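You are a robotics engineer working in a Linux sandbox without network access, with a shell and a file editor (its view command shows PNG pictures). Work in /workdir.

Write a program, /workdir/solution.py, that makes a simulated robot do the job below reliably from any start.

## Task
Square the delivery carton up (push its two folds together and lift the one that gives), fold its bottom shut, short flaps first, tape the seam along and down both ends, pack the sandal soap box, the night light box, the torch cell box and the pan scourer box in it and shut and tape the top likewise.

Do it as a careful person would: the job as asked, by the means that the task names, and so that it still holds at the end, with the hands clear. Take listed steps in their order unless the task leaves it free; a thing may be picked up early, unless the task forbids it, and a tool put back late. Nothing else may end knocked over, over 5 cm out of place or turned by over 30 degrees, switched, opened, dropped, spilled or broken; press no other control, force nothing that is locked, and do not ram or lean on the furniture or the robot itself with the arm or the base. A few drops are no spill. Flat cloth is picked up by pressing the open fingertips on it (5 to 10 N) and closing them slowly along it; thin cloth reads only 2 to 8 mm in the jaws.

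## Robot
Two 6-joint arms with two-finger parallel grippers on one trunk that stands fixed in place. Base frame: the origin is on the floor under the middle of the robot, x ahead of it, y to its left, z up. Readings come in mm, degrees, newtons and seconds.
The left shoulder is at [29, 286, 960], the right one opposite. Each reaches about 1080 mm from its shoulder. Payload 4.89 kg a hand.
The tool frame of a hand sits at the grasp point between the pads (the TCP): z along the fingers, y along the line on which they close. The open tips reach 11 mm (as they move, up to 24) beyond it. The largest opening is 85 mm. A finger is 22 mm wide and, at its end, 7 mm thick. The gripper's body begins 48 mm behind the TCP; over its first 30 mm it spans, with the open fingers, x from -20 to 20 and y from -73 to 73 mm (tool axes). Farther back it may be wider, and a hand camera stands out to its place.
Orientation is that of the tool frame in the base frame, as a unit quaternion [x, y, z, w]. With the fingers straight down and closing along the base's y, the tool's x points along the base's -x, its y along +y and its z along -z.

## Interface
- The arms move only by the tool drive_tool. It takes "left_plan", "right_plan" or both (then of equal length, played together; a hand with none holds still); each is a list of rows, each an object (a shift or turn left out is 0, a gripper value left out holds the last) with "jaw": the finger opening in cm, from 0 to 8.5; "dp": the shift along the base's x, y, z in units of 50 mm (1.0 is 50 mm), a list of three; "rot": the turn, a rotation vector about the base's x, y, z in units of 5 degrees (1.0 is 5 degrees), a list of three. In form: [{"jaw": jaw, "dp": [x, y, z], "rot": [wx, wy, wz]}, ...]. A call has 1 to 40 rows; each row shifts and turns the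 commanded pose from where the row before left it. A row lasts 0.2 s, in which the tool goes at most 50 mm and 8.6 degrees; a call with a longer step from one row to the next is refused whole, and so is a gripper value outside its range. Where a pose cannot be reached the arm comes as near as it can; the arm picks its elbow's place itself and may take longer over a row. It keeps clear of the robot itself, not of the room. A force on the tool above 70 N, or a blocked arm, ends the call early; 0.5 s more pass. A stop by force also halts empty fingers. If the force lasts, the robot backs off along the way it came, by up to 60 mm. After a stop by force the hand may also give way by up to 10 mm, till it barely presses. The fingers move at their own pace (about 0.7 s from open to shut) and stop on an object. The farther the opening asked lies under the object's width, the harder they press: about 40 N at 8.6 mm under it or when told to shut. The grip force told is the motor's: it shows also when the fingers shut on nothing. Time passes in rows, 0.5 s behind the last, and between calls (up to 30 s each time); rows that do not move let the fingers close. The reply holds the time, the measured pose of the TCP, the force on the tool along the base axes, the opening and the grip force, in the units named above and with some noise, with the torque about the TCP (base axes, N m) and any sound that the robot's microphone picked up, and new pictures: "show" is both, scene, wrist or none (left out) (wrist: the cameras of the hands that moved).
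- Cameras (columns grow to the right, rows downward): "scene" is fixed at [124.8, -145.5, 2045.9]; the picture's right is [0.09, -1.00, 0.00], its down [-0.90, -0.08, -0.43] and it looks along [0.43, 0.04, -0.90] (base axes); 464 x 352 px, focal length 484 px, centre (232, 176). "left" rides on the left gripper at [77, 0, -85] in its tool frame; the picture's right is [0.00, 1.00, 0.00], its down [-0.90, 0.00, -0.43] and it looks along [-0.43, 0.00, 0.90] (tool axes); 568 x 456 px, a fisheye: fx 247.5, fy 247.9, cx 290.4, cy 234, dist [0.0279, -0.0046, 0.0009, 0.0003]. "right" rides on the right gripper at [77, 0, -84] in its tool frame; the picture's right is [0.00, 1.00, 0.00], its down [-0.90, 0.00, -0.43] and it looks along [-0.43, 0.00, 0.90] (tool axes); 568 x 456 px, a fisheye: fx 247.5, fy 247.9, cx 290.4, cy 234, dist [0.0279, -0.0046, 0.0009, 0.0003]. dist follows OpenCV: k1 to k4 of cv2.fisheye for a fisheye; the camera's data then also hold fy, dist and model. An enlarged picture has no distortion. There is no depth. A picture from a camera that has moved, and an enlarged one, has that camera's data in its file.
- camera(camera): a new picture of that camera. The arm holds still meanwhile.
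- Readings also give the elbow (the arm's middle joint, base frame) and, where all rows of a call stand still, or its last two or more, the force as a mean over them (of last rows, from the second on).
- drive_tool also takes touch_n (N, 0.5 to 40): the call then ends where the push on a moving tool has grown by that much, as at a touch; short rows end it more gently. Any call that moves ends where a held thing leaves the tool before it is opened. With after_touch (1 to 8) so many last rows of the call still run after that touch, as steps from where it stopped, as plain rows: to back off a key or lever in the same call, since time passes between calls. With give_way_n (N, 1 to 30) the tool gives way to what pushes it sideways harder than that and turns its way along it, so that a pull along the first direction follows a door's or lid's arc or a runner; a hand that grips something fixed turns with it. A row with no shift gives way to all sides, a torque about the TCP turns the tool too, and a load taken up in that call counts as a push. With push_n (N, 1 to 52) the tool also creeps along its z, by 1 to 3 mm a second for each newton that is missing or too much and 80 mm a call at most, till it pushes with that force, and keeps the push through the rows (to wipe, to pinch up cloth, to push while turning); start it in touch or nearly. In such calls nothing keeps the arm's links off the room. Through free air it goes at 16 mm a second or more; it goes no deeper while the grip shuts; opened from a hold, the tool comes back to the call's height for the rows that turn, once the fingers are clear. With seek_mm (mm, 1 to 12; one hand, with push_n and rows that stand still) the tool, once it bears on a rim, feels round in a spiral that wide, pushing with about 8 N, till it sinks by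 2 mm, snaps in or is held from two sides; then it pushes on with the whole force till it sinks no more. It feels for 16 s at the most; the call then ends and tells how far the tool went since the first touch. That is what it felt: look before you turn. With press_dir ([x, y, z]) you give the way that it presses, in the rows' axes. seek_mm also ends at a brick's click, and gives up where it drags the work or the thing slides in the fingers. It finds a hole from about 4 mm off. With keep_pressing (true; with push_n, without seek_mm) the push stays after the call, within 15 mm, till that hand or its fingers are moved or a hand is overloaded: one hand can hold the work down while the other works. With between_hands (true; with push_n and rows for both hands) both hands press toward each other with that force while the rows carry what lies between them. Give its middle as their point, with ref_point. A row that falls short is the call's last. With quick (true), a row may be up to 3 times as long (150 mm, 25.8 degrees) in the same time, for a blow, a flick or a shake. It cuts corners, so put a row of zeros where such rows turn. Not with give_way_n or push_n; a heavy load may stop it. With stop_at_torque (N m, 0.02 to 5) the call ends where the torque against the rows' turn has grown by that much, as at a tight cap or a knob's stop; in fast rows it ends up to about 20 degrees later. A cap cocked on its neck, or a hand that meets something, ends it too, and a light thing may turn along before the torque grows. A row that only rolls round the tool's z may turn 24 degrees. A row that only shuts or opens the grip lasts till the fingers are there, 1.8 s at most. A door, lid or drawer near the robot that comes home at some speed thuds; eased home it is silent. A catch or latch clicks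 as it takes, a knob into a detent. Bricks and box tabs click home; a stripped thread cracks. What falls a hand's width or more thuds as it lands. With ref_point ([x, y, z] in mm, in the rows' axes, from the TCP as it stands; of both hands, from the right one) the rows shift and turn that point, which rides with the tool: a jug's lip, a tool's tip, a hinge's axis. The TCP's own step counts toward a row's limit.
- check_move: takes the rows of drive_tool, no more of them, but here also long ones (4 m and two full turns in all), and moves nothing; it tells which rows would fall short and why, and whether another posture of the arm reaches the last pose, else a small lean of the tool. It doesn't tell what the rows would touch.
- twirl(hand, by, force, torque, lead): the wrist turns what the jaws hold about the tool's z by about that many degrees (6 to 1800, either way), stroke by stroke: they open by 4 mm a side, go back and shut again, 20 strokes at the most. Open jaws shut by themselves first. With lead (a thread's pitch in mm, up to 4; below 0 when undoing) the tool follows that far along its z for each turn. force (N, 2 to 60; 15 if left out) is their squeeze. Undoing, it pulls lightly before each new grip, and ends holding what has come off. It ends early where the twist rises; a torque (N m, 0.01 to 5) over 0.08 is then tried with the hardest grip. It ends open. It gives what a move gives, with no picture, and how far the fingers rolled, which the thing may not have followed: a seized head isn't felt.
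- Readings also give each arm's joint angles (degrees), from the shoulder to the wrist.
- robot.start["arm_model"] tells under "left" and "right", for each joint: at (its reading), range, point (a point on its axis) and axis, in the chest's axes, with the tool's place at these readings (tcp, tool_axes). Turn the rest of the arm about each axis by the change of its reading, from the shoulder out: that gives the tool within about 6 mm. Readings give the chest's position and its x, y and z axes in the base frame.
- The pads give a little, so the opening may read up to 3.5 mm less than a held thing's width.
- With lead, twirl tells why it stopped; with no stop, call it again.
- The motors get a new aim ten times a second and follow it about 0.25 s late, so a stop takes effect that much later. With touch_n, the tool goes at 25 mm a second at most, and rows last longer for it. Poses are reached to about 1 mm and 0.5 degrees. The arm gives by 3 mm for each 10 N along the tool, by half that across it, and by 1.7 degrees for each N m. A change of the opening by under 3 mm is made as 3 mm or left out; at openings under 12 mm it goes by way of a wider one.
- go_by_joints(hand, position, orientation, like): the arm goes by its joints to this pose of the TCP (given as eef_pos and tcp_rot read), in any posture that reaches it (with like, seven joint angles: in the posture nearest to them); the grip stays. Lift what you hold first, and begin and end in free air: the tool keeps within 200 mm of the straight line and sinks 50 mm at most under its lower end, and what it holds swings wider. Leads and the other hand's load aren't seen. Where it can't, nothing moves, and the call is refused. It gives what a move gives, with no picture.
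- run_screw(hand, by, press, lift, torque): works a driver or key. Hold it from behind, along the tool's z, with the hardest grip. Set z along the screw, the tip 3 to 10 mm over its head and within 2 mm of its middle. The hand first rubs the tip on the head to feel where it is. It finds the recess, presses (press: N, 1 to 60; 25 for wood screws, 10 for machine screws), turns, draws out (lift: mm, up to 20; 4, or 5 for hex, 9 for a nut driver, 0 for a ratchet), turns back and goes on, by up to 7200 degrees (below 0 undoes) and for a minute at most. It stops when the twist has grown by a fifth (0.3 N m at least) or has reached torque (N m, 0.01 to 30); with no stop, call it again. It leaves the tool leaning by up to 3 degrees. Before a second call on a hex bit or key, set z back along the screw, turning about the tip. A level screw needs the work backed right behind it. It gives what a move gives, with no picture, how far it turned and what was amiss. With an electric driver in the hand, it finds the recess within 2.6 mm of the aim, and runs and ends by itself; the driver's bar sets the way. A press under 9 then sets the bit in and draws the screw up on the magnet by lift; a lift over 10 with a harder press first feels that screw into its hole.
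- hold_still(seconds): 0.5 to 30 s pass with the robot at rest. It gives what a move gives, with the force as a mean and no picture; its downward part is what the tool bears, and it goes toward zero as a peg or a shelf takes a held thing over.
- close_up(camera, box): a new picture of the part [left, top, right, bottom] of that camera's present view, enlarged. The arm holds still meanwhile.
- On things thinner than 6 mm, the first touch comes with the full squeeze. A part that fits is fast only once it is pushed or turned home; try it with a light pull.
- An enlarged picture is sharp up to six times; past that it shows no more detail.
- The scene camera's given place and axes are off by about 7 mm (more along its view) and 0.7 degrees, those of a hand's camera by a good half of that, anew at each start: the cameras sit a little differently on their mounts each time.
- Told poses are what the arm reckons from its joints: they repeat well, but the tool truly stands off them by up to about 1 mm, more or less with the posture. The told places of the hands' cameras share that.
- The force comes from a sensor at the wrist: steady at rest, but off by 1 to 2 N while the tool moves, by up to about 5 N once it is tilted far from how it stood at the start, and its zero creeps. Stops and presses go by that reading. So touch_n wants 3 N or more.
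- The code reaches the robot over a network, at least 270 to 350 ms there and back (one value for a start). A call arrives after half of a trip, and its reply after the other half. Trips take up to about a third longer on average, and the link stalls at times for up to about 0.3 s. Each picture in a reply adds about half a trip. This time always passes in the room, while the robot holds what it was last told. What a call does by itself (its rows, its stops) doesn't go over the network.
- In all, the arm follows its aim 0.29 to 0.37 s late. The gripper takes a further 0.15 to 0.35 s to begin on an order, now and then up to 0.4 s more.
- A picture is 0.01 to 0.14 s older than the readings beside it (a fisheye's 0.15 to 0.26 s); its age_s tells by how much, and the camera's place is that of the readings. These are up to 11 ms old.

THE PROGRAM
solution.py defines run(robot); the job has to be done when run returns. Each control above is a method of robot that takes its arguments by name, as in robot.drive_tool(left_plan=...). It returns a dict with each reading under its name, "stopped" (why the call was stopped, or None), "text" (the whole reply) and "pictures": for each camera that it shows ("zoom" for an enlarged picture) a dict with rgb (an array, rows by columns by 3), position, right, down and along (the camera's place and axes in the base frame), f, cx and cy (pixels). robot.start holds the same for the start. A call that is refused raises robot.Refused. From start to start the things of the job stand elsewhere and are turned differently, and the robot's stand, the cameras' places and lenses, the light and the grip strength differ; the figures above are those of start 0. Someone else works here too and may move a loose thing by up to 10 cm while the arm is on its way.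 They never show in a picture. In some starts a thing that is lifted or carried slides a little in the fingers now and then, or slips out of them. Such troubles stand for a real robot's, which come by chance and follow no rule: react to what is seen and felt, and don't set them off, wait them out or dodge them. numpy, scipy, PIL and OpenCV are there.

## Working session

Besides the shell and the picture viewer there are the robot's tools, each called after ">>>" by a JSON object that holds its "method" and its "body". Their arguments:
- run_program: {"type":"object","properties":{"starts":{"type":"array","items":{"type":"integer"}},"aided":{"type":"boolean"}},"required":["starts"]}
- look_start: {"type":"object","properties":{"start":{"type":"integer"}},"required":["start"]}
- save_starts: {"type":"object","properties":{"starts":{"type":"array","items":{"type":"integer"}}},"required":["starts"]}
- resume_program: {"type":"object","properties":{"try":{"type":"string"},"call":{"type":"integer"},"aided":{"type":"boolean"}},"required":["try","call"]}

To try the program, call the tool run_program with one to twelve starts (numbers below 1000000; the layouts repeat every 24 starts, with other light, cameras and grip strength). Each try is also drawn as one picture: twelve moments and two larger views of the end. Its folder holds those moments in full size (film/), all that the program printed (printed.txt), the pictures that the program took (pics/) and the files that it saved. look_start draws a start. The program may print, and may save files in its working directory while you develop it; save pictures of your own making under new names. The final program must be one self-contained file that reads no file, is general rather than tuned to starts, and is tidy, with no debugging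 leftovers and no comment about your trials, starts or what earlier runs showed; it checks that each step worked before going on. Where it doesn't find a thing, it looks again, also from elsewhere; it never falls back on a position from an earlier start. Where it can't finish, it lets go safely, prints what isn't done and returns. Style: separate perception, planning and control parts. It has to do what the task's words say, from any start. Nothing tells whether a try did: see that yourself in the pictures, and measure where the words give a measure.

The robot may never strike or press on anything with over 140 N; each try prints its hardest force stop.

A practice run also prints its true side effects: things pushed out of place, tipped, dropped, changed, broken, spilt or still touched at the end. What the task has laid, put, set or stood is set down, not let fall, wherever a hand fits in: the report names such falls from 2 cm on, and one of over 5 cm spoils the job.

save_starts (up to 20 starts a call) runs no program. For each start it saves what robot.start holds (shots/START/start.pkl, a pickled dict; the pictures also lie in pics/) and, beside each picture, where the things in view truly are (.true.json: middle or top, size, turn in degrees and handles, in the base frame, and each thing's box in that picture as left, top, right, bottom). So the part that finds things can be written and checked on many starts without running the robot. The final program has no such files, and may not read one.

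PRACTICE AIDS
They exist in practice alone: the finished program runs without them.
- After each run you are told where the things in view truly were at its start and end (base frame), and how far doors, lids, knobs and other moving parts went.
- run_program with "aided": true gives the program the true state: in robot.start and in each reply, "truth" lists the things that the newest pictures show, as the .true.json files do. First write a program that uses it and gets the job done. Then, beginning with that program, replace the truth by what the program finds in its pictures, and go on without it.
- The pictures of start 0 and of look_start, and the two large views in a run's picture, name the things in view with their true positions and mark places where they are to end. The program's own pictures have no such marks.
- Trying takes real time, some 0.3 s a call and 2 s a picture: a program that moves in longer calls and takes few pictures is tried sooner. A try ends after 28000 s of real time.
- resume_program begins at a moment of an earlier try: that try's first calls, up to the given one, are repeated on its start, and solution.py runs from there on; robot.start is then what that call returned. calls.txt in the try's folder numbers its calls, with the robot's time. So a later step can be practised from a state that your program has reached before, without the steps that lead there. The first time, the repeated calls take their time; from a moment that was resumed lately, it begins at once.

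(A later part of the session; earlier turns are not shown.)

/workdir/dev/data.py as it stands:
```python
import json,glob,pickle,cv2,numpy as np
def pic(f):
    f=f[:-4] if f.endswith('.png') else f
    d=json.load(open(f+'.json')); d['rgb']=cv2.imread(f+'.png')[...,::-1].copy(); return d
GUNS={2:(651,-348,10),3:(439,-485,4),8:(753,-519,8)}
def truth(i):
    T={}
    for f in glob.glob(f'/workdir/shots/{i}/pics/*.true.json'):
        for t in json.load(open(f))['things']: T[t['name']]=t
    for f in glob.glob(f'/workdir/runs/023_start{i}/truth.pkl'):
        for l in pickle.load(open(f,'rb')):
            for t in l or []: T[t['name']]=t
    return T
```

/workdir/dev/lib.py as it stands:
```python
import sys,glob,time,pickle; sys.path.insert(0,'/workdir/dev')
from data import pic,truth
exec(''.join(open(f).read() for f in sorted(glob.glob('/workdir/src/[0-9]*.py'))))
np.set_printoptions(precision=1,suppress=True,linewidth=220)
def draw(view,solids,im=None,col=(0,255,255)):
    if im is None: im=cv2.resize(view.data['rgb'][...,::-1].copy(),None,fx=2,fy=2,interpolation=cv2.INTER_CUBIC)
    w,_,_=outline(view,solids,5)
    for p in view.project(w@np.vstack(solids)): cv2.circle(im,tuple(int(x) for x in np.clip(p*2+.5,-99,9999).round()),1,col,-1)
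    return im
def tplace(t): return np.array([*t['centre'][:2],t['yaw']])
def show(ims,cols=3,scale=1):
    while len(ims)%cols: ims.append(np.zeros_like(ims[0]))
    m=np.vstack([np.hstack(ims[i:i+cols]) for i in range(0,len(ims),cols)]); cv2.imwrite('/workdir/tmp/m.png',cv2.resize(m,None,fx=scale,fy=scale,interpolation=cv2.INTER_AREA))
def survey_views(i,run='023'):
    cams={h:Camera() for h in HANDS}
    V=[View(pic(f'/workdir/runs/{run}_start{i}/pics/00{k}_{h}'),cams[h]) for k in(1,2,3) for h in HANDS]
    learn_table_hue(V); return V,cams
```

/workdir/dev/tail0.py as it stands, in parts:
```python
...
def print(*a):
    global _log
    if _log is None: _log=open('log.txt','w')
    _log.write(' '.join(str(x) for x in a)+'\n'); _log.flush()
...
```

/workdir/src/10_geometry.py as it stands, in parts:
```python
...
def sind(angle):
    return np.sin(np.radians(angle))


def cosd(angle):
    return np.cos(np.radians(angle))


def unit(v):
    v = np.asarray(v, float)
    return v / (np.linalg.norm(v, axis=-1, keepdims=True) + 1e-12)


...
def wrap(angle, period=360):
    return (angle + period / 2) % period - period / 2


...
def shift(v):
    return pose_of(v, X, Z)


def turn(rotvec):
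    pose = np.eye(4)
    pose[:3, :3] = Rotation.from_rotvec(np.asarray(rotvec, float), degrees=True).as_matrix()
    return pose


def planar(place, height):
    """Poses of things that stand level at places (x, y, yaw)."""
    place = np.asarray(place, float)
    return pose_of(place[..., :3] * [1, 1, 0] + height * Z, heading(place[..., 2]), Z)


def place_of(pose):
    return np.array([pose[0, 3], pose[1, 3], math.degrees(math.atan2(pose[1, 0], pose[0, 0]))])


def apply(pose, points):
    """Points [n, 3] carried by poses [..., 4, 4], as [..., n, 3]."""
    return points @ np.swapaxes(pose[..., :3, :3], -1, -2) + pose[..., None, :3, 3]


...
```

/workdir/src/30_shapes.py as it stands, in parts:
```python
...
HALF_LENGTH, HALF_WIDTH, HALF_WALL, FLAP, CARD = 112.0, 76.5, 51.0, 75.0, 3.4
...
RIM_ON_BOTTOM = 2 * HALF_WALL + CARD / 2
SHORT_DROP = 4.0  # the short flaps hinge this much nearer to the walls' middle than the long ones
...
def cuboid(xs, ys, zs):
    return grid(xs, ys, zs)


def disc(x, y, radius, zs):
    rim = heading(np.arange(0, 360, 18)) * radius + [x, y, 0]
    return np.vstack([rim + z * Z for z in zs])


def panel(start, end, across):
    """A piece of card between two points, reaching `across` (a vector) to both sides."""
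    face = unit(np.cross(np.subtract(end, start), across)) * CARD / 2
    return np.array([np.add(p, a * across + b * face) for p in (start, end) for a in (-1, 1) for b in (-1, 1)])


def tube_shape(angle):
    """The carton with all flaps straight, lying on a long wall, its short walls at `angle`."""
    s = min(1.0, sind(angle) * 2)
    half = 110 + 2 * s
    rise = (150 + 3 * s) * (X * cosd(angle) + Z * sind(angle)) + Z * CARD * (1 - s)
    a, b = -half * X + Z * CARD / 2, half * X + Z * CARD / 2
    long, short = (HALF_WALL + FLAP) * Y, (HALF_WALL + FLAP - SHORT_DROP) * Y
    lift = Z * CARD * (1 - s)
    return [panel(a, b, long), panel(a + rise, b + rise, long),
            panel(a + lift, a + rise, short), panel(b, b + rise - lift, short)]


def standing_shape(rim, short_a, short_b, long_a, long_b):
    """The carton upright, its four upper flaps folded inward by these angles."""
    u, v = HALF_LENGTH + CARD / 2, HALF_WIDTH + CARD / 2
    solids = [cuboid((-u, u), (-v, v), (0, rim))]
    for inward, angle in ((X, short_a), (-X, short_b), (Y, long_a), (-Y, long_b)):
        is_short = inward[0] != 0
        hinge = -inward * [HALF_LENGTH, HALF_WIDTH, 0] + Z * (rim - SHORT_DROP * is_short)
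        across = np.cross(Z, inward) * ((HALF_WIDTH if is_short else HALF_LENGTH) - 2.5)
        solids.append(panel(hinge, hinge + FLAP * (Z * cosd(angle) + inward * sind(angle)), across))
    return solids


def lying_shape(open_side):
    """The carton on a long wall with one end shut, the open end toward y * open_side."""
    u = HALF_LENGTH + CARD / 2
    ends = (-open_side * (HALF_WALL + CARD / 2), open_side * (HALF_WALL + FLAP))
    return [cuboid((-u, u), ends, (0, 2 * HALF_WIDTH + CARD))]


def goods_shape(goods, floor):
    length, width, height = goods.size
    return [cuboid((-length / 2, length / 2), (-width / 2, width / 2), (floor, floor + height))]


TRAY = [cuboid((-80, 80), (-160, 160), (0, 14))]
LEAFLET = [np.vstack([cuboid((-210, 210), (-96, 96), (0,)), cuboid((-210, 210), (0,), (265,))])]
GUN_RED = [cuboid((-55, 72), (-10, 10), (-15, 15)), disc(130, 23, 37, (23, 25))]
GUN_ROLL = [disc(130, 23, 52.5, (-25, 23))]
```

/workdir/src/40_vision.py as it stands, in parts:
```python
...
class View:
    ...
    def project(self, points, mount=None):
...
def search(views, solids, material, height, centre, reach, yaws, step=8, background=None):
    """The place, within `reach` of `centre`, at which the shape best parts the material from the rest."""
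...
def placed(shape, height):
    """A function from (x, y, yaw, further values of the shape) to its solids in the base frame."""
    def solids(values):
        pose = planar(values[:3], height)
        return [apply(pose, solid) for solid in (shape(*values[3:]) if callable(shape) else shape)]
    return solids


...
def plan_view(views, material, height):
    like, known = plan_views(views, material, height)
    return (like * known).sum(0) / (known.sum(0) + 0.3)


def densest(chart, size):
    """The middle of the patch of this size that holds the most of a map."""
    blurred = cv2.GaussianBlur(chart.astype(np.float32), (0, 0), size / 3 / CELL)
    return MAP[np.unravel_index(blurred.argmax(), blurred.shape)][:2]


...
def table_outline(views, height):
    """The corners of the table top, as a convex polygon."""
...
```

```bash
cd /workdir; python3 - <<'E'
s=open('src/30_shapes.py').read()
a=s.index('def tube_shape'); b=s.index('def lying_shape')
s=s[:a]+'''def tube_shape(angle):
    """The carton with all flaps straight, lying on a long wall, its short walls at `angle`."""
    opened = min(1.0, sind(angle) * 2)
    half, lift = 110 + 2 * opened, Z * 2 * (1 - opened)
    rise = (150 + 3 * opened) * (X * cosd(angle) + Z * sind(angle)) + 2 * lift
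    a, b = Z * CARD / 2 - half * X, Z * CARD / 2 + half * X
    solids = []
    for start, end, drop in ((a, b, 0), (a + rise, b + rise, 0),
                             (a + lift, a + rise, SHORT_DROP), (b, b + rise - lift, SHORT_DROP)):
        inset = unit(end - start) * (3.5 + 1.8 * opened)
        solids += [panel(start, end, HALF_WALL * Y), panel(start + inset, end - inset, (HALF_WALL + FLAP - drop) * Y)]
    return solids


def standing_shape(rim, short_a, short_b, long_a, long_b):
    """The carton upright, its four upper flaps folded inward by these angles."""
    u, v, foot = HALF_LENGTH + CARD / 2, HALF_WIDTH + CARD / 2, rim - 2 * HALF_WALL
    flap_u, flap_v = HALF_LENGTH - 5.3, HALF_WIDTH - 5.3
    solids = [cuboid((-u, u), (-v, v), (foot, rim)), cuboid((-flap_u, flap_u), (-v, v), (0, foot + 1)),
              cuboid((-u, u), (-flap_v, flap_v), (SHORT_DROP, foot + 5))]
    for inward, angle in ((X, short_a), (-X, short_b), (Y, long_a), (-Y, long_b)):
        is_short = inward[0] != 0
        hinge = -inward * [HALF_LENGTH, HALF_WIDTH, 0] + Z * (rim - SHORT_DROP * is_short)
        across = np.cross(Z, inward) * (flap_v if is_short else flap_u)
        solids.append(panel(hinge, hinge + FLAP * (Z * cosd(angle) + inward * sind(angle)), across))
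    return solids


'''+s[b:]
a=s.index('def lying_shape'); b=s.index('def goods_shape')
s=s[:a]+'''def lying_shape(open_side):
    """The carton on a long wall with one end shut, the open end toward y * open_side."""
    pose = shift(Z * (HALF_WIDTH + CARD / 2)) @ turn(-90 * open_side * X) @ shift(-Z * (RIM_ON_BOTTOM - HALF_WALL))
    return [apply(pose, solid) for solid in standing_shape(RIM_ON_BOTTOM, 0, 0, 0, 0)]


'''+s[b:]
open('src/30_shapes.py','w').write(s)
E
cat > tmp/t.py <<'E'
exec(open('/workdir/dev/lib.py').read())
G=lambda v:placed([cuboid((-55+v[0],72+v[1]),(-v[2],v[2]),(-v[3],v[3])),disc(130+v[4],23+v[5],v[6],(v[7]-2,v[7]))],769)
R=[];L=[];ims=[]
for i in range(12):
    t0=time.time();V,cams=survey_views(i); T=truth(i); tp=tplace(T['delivery carton'])
    g=fit(V,[('card',placed(tube_shape(2),740))],tp,[20,20,8],(8,6,4,3),calibrate=True); o=f'{i} {g.values-tp} {g.share:.2f}'
    p,sc=search(V,TRAY,'tray',740,densest(plan_view(V,'tray',750),250),40,np.arange(0,180,8),10)
    f=fit(V,[('tray',placed(TRAY,740))],p,[20,20,8]); e=f.values-tplace(T['picking tray']) if 'picking tray' in T else f.values; e[2]=wrap(e[2],180); o+=f' tray {sc:.2f} {e} {f.share:.2f}'
    hub=densest(plan_view(V,'red',763+29),70)
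    p,sc=search(V,[s-[130,23,0] for s in GUN_RED],'red',769,hub,18,np.arange(-180,180,8),6); p=place_of(planar(p,0)@shift([-130,-23,0]))
    f=fit(V,[('red',placed(GUN_RED,769)),('roll',placed(GUN_ROLL+GUN_RED,769))],p,[20,20,8])
    t=T.get('red tape gun'); o+=f' gun {sc:.2f} {f.values-np.r_[t["handles"][0][:2],t["yaw"]] if t else f.values} {f.share:.2f}'
    h=fit(V,[('red',lambda v:G(v[3:])(v[:3])),('roll',lambda v:placed([disc(130+v[7],23+v[8],v[11],(-25,v[12]))],769)(v[:3]))],np.r_[np.r_[t["handles"][0][:2],t["yaw"]] if t else f.values,0,0,10,15,0,0,37,25,52.5,23],[.5,.5,.4]+[4]*10)
    if t: R.append(h.values[3:])
    c=densest(plan_view(V,'paper',740+100)*1,300)
    p,sc=search(V,LEAFLET,'paper',740,c,160,np.arange(-180,0,10),16)
    f=fit(V,[('paper',placed(LEAFLET,740))],p,[20,20,8],(20,12,8,5)); t=T.get('carton leaflet'); o+=f' leaf {c} {sc:.2f} {p} {f.values-tplace(t) if t else f.values} {f.share:.2f}'
    print(o,round(time.time()-t0,1))
    if i in(0,1,3,5,9,11):
        im=draw(V[1],placed(LEAFLET,740)(f.values)); tb=table_outline(V,740)
        for a,b in zip(tb,np.roll(tb,1,0)):
            for q in V[1].project(np.c_[np.linspace(a,b,20),np.full(20,740)]): cv2.circle(im,tuple((q*2).astype(int).tolist()),2,(0,0,255),-1)
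        ims.append(im)
print(np.mean(R,0),np.std(R,0)); show(ims,3,.55)
E
python3 tmp/t.py
```

```text
0 [-0.1  1.2 -0.1] 0.98 tray 0.54 [-1.8  1.6  0.2] 0.56 gun 0.49 [ 924.5 -615.4   55.1] 0.82 leaf [1294.  568.] 0.08 [1198.  632.  -40.] [1204.1  625.9  -41.8] 0.06 3.1
1 [-0.1  0.7 -0. ] 0.99 tray 0.50 [0.3 1.5 0.2] 0.70 gun 0.56 [ 1.2 -0.2  1.4] 0.83 leaf [1294.  -80.] 0.19 [1278.  -16. -130.] [415.9 264.6 -35.3] 0.12 2.5
2 [ 0.4 -1.2 -0.1] 0.99 tray 0.32 [-1.6  1.7 -0. ] 0.59 gun 0.75 [ 0.8 -0.4  0.3] 0.77 leaf [1294. -232.] 0.24 [1214. -296.  -80.] [ 386.7 -403.3   -7.7] 0.34 2.3
3 [ 0.  -0.6  0. ] 0.99 tray 0.29 [-1.1  2.4 -0.7] 0.62 gun 0.63 [-0.9 -0.3  1.5] 0.81 leaf [1046. -408.] 0.22 [1014. -440. -100.] [ 278.7 -313.2   12. ] 0.13 2.3
4 [ 1.   0.2 -0. ] 0.95 tray 0.51 [0.4 0.1 0.5] 0.51 gun 0.66 [ 811.8 -593.5   43.1] 0.74 leaf [ 1294. -1000.] 0.12 [1150. -888. -170.] [1146.2 -885.1 -166.7] 0.34 2.2
5 [ 1.8 -0.5 -0.1] 0.98 tray 0.53 [ 2.9  0.4 -0.1] 0.52 gun 0.69 [ 0.5 -0.8  1.3] 0.80 leaf [1166. -856.] 0.14 [1150. -792.  -80.] [1174.3 -814.6  -86.5] 0.18 2.3
6 [-0.6 -0.6 -0.1] 0.93 tray 0.52 [ 0.8  0.4 -0.3] 0.58 gun 0.60 [ 0.2 -1.1  1. ] 0.74 leaf [1294. -168.] 0.16 [1310.   -8. -100.] [398.3 168.   -9.8] 0.11 2.3
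7 [-0.8 -0.3  0.7] 0.99 tray 0.50 [-3.3  1.6  0.1] 0.42 gun 0.49 [ 1.4 -1.3  2.1] 0.78 leaf [1262. -312.] 0.19 [1150. -264. -120.] [321.5 -66.8 -25.2] 0.11 2.4
8 [-0.6 -0.5  0.7] 0.99 tray 0.59 [-0.8  1.2 -0.1] 0.58 gun 0.66 [ 1.8 -1.2  0.6] 0.80 leaf [1294. -504.] 0.18 [1326. -424.  -90.] [ 384.  -374.9    5.5] 0.29 2.5
9 [ 0.8 -0.5 -0.1] 0.95 tray 0.48 [-0.8  1.2  0.5] 0.50 gun 0.48 [ 974.6 -513.    37.8] 0.75 leaf [ 630. -672.] 0.20 [ 662. -528.  -50.] [ 671.3 -527.4  -53. ] 0.18 2.6
10 [-1.3  1.1 -0.3] 0.99 tray 0.41 [-3.5  4.3  0.2] 0.63 gun 0.48 [-0.6  2.3  1.2] 0.71 leaf [1030. -320.] 0.18 [1046. -320.  -90.] [ 325.7 -110.8   -1.1] 0.10 2.5
11 [1.1 0.2 0.3] 0.94 tray 0.42 [1.3 1.9 0.3] 0.61 gun 0.56 [-0.2  0.9  0.7] 0.76 leaf [ 1294. -1000.] 0.11 [1134. -872.  -20.] [1132.9 -881.6  -17.6] 0.09 2.6
[-0.9 -2.5  8.8 13.1  0.4  2.8 36.8 25.4 51.9 25.1] [1.1 1.  0.6 0.7 0.8 1.2 0.4 0.8 0.6 1.4]
```

View /workdir/tmp/m.png

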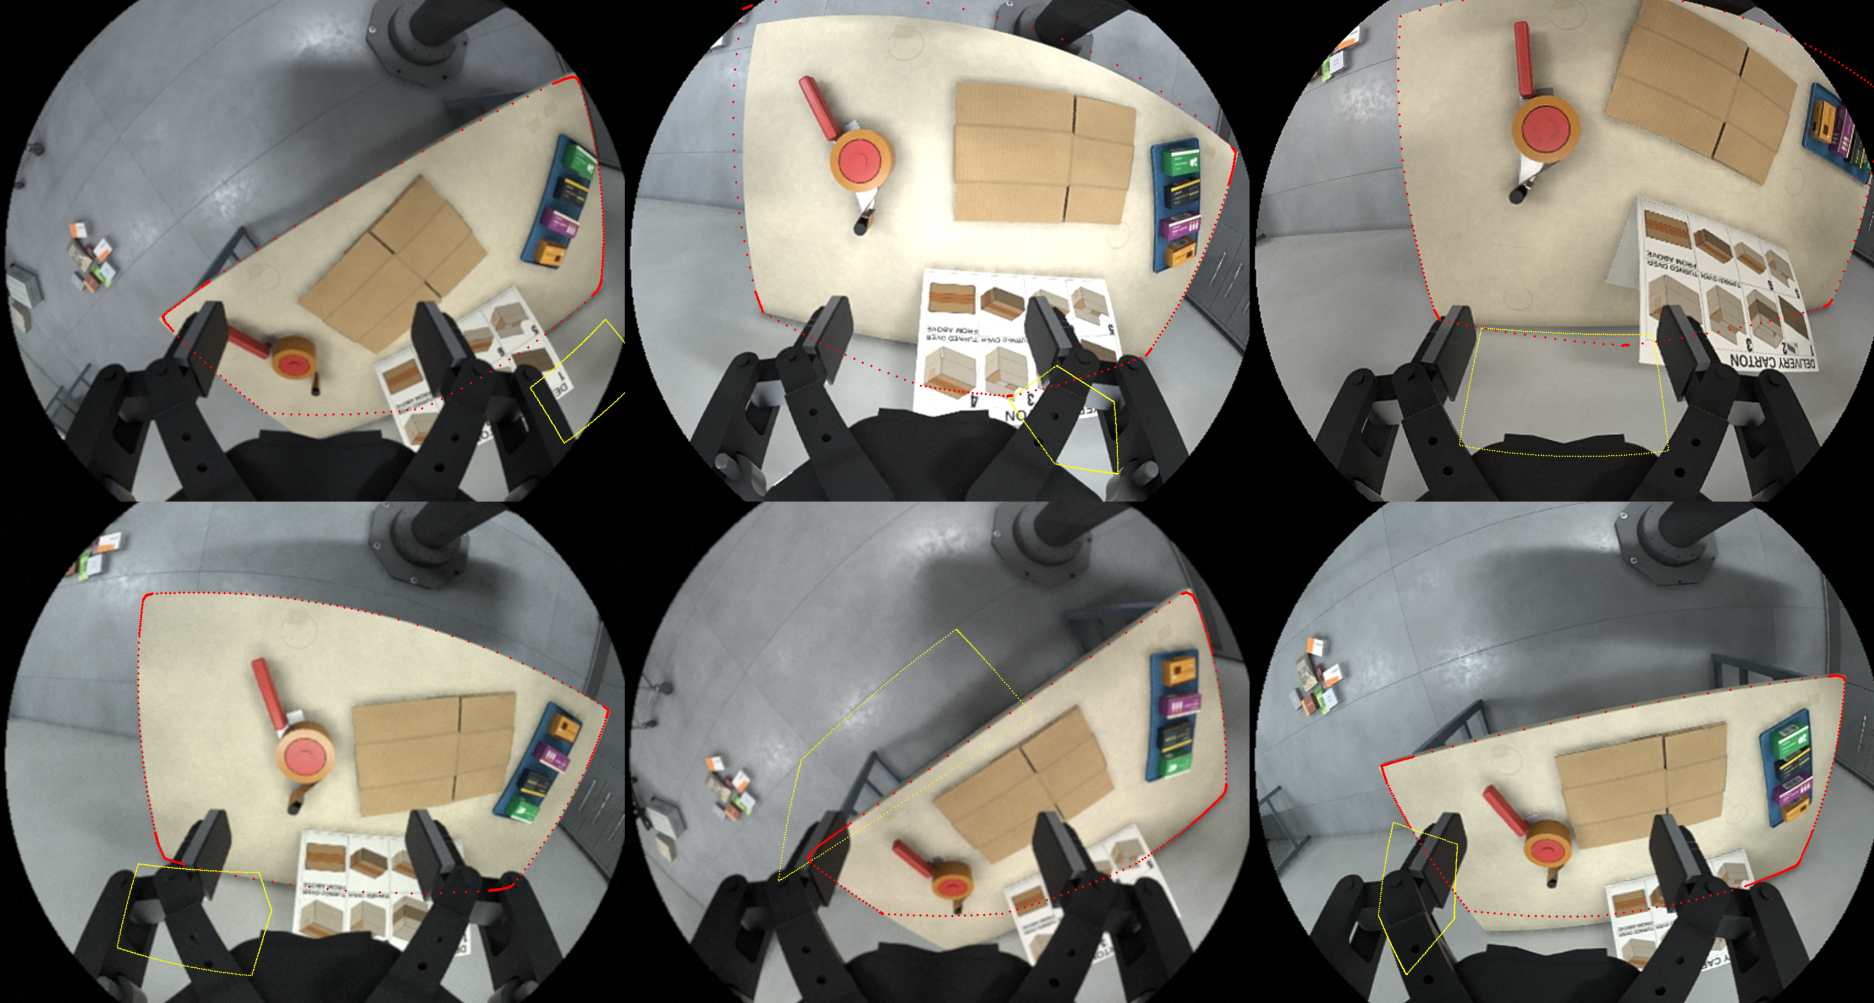

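```bash
cd /workdir && ls -la . src dev runs | head -120
```

```text
.:
total 52
drwxr-xr-x  9 agent agent 4096 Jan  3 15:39 .
drwxr-xr-x 22 root  root  4096 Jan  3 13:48 ..
drwxr-xr-x  2 agent agent 4096 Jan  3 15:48 dev
drwxr-xr-x  2 agent agent 4096 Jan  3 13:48 pics
drwxr-xr-x 35 agent agent 4096 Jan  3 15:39 runs
drwxr-xr-x 26 agent agent 4096 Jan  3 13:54 shots
-rw-r--r--  1 agent agent 7106 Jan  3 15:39 solution.py
drwxr-xr-x  2 agent agent 4096 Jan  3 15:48 src
drwxr-xr-x  3 agent agent 4096 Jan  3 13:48 start0
drwxr-xr-x  2 agent agent 4096 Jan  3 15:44 tmp

dev:
total 144
drwxr-xr-x 2 agent agent 4096 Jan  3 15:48 .
drwxr-xr-x 9 agent agent 4096 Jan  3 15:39 ..
-rw-r--r-- 1 agent agent 3698 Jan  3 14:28 base0.py
-rw-r--r-- 1 agent agent 1899 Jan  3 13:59 cam.py
-rw-r--r-- 1 agent agent  554 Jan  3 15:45 data.py
-rw-r--r-- 1 agent agent 1089 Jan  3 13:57 e1.py
-rw-r--r-- 1 agent agent 1682 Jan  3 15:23 e10.py
-rw-r--r-- 1 agent agent  847 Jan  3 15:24 e11.py
-rw-r--r-- 1 agent agent 1047 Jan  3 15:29 e12.py
-rw-r--r-- 1 agent agent 1431 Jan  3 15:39 e13.py
-rw-r--r-- 1 agent agent 1475 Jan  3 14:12 e2.py
-rw-r--r-- 1 agent agent 1966 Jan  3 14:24 e3.py
-rw-r--r-- 1 agent agent  858 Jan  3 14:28 e4.py
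-rw-r--r-- 1 agent agent  196 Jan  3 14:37 e5.py
-rw-r--r-- 1 agent agent 1122 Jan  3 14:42 e6.py
-rw-r--r-- 1 agent agent  150 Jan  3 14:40 e6m.py
-rw-r--r-- 1 agent agent 1712 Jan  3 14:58 e7.py
-rw-r--r-- 1 agent agent  210 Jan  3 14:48 e7m.py
-rw-r--r-- 1 agent agent 1302 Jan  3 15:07 e8.py
-rw-r--r-- 1 agent agent  258 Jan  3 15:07 e8m.py
-rw-r--r-- 1 agent agent  772 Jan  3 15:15 e9.py
-rw-r--r-- 1 agent agent  772 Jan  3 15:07 g1.py
-rw-r--r-- 1 agent agent  341 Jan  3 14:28 gun0.py
-rw-r--r-- 1 agent agent 2020 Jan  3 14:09 kin.py
-rwxr-xr-x 1 agent agent  126 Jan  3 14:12 last.sh
-rw-r--r-- 1 agent agent 1106 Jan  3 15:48 lib.py
-rwxr-xr-x 1 agent agent   85 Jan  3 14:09 mk.sh
-rw-r--r-- 1 agent agent 3008 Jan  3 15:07 mock.py
-rw-r--r-- 1 agent agent  806 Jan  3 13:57 mont.py
-rw-r--r-- 1 agent agent 1912 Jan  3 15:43 p1.py
-rw-r--r-- 1 agent agent 2431 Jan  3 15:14 s1.py
-rw-r--r-- 1 agent agent 2680 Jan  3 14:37 st0.py
-rw-r--r-- 1 agent agent 1405 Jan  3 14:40 st1.py
-rw-r--r-- 1 agent agent 2507 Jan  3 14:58 st2.py
-rw-r--r-- 1 agent agent  230 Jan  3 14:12 tail0.py
-rw-r--r-- 1 agent agent 2445 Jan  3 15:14 vk.py

runs:
total 140
drwxr-xr-x 35 agent agent 4096 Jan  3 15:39 .
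drwxr-xr-x  9 agent agent 4096 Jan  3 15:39 ..
drwxr-xr-x  3 agent agent 4096 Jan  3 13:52 002_start1
drwxr-xr-x  4 agent agent 4096 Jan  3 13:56 004_start1
drwxr-xr-x  4 agent agent 4096 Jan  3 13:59 005_start1
drwxr-xr-x  4 agent agent 4096 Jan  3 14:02 006_start1
drwxr-xr-x  4 agent agent 4096 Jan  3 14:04 007_start1
drwxr-xr-x  4 agent agent 4096 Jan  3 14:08 008_start1
drwxr-xr-x  4 agent agent 4096 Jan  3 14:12 009_start1
drwxr-xr-x  4 agent agent 4096 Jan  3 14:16 010_start1
drwxr-xr-x  4 agent agent 4096 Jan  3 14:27 011_start1
drwxr-xr-x  4 agent agent 4096 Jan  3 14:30 012_start1
drwxr-xr-x  4 agent agent 4096 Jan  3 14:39 013_start1
drwxr-xr-x  4 agent agent 4096 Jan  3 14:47 014_start1
drwxr-xr-x  4 agent agent 4096 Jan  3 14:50 015_start1
drwxr-xr-x  4 agent agent 4096 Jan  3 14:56 016_start1
drwxr-xr-x  4 agent agent 4096 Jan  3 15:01 017_start1
drwxr-xr-x  4 agent agent 4096 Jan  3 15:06 018_start1
drwxr-xr-x  4 agent agent 4096 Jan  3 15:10 019_start1
drwxr-xr-x  4 agent agent 4096 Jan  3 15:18 020_start1
drwxr-xr-x  4 agent agent 4096 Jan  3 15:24 021_start7
drwxr-xr-x  4 agent agent 4096 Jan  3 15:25 022_start1
drwxr-xr-x  4 agent agent 4096 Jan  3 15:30 023_start0
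drwxr-xr-x  4 agent agent 4096 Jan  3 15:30 023_start1
drwxr-xr-x  4 agent agent 4096 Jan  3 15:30 023_start10
drwxr-xr-x  4 agent agent 4096 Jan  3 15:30 023_start11
drwxr-xr-x  4 agent agent 4096 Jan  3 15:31 023_start2
drwxr-xr-x  4 agent agent 4096 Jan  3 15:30 023_start3
drwxr-xr-x  4 agent agent 4096 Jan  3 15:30 023_start4
drwxr-xr-x  4 agent agent 4096 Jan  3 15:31 023_start5
drwxr-xr-x  4 agent agent 4096 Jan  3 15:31 023_start6
drwxr-xr-x  4 agent agent 4096 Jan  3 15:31 023_start7
drwxr-xr-x  4 agent agent 4096 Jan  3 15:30 023_start8
drwxr-xr-x  4 agent agent 4096 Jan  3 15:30 023_start9
drwxr-xr-x  4 agent agent 4096 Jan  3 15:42 024_start12

src:
total 44
drwxr-xr-x 2 agent agent  4096 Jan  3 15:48 .
drwxr-xr-x 9 agent agent  4096 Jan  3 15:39 ..
-rw-r--r-- 1 agent agent   431 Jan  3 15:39 00_head.py
-rw-r--r-- 1 agent agent  2316 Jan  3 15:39 10_geometry.py
-rw-r--r-- 1 agent agent  5211 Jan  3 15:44 20_robot.py
-rw-r--r-- 1 agent agent  4059 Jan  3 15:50 30_shapes.py
-rw-r--r-- 1 agent agent 13686 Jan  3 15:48 40_vision.py
```

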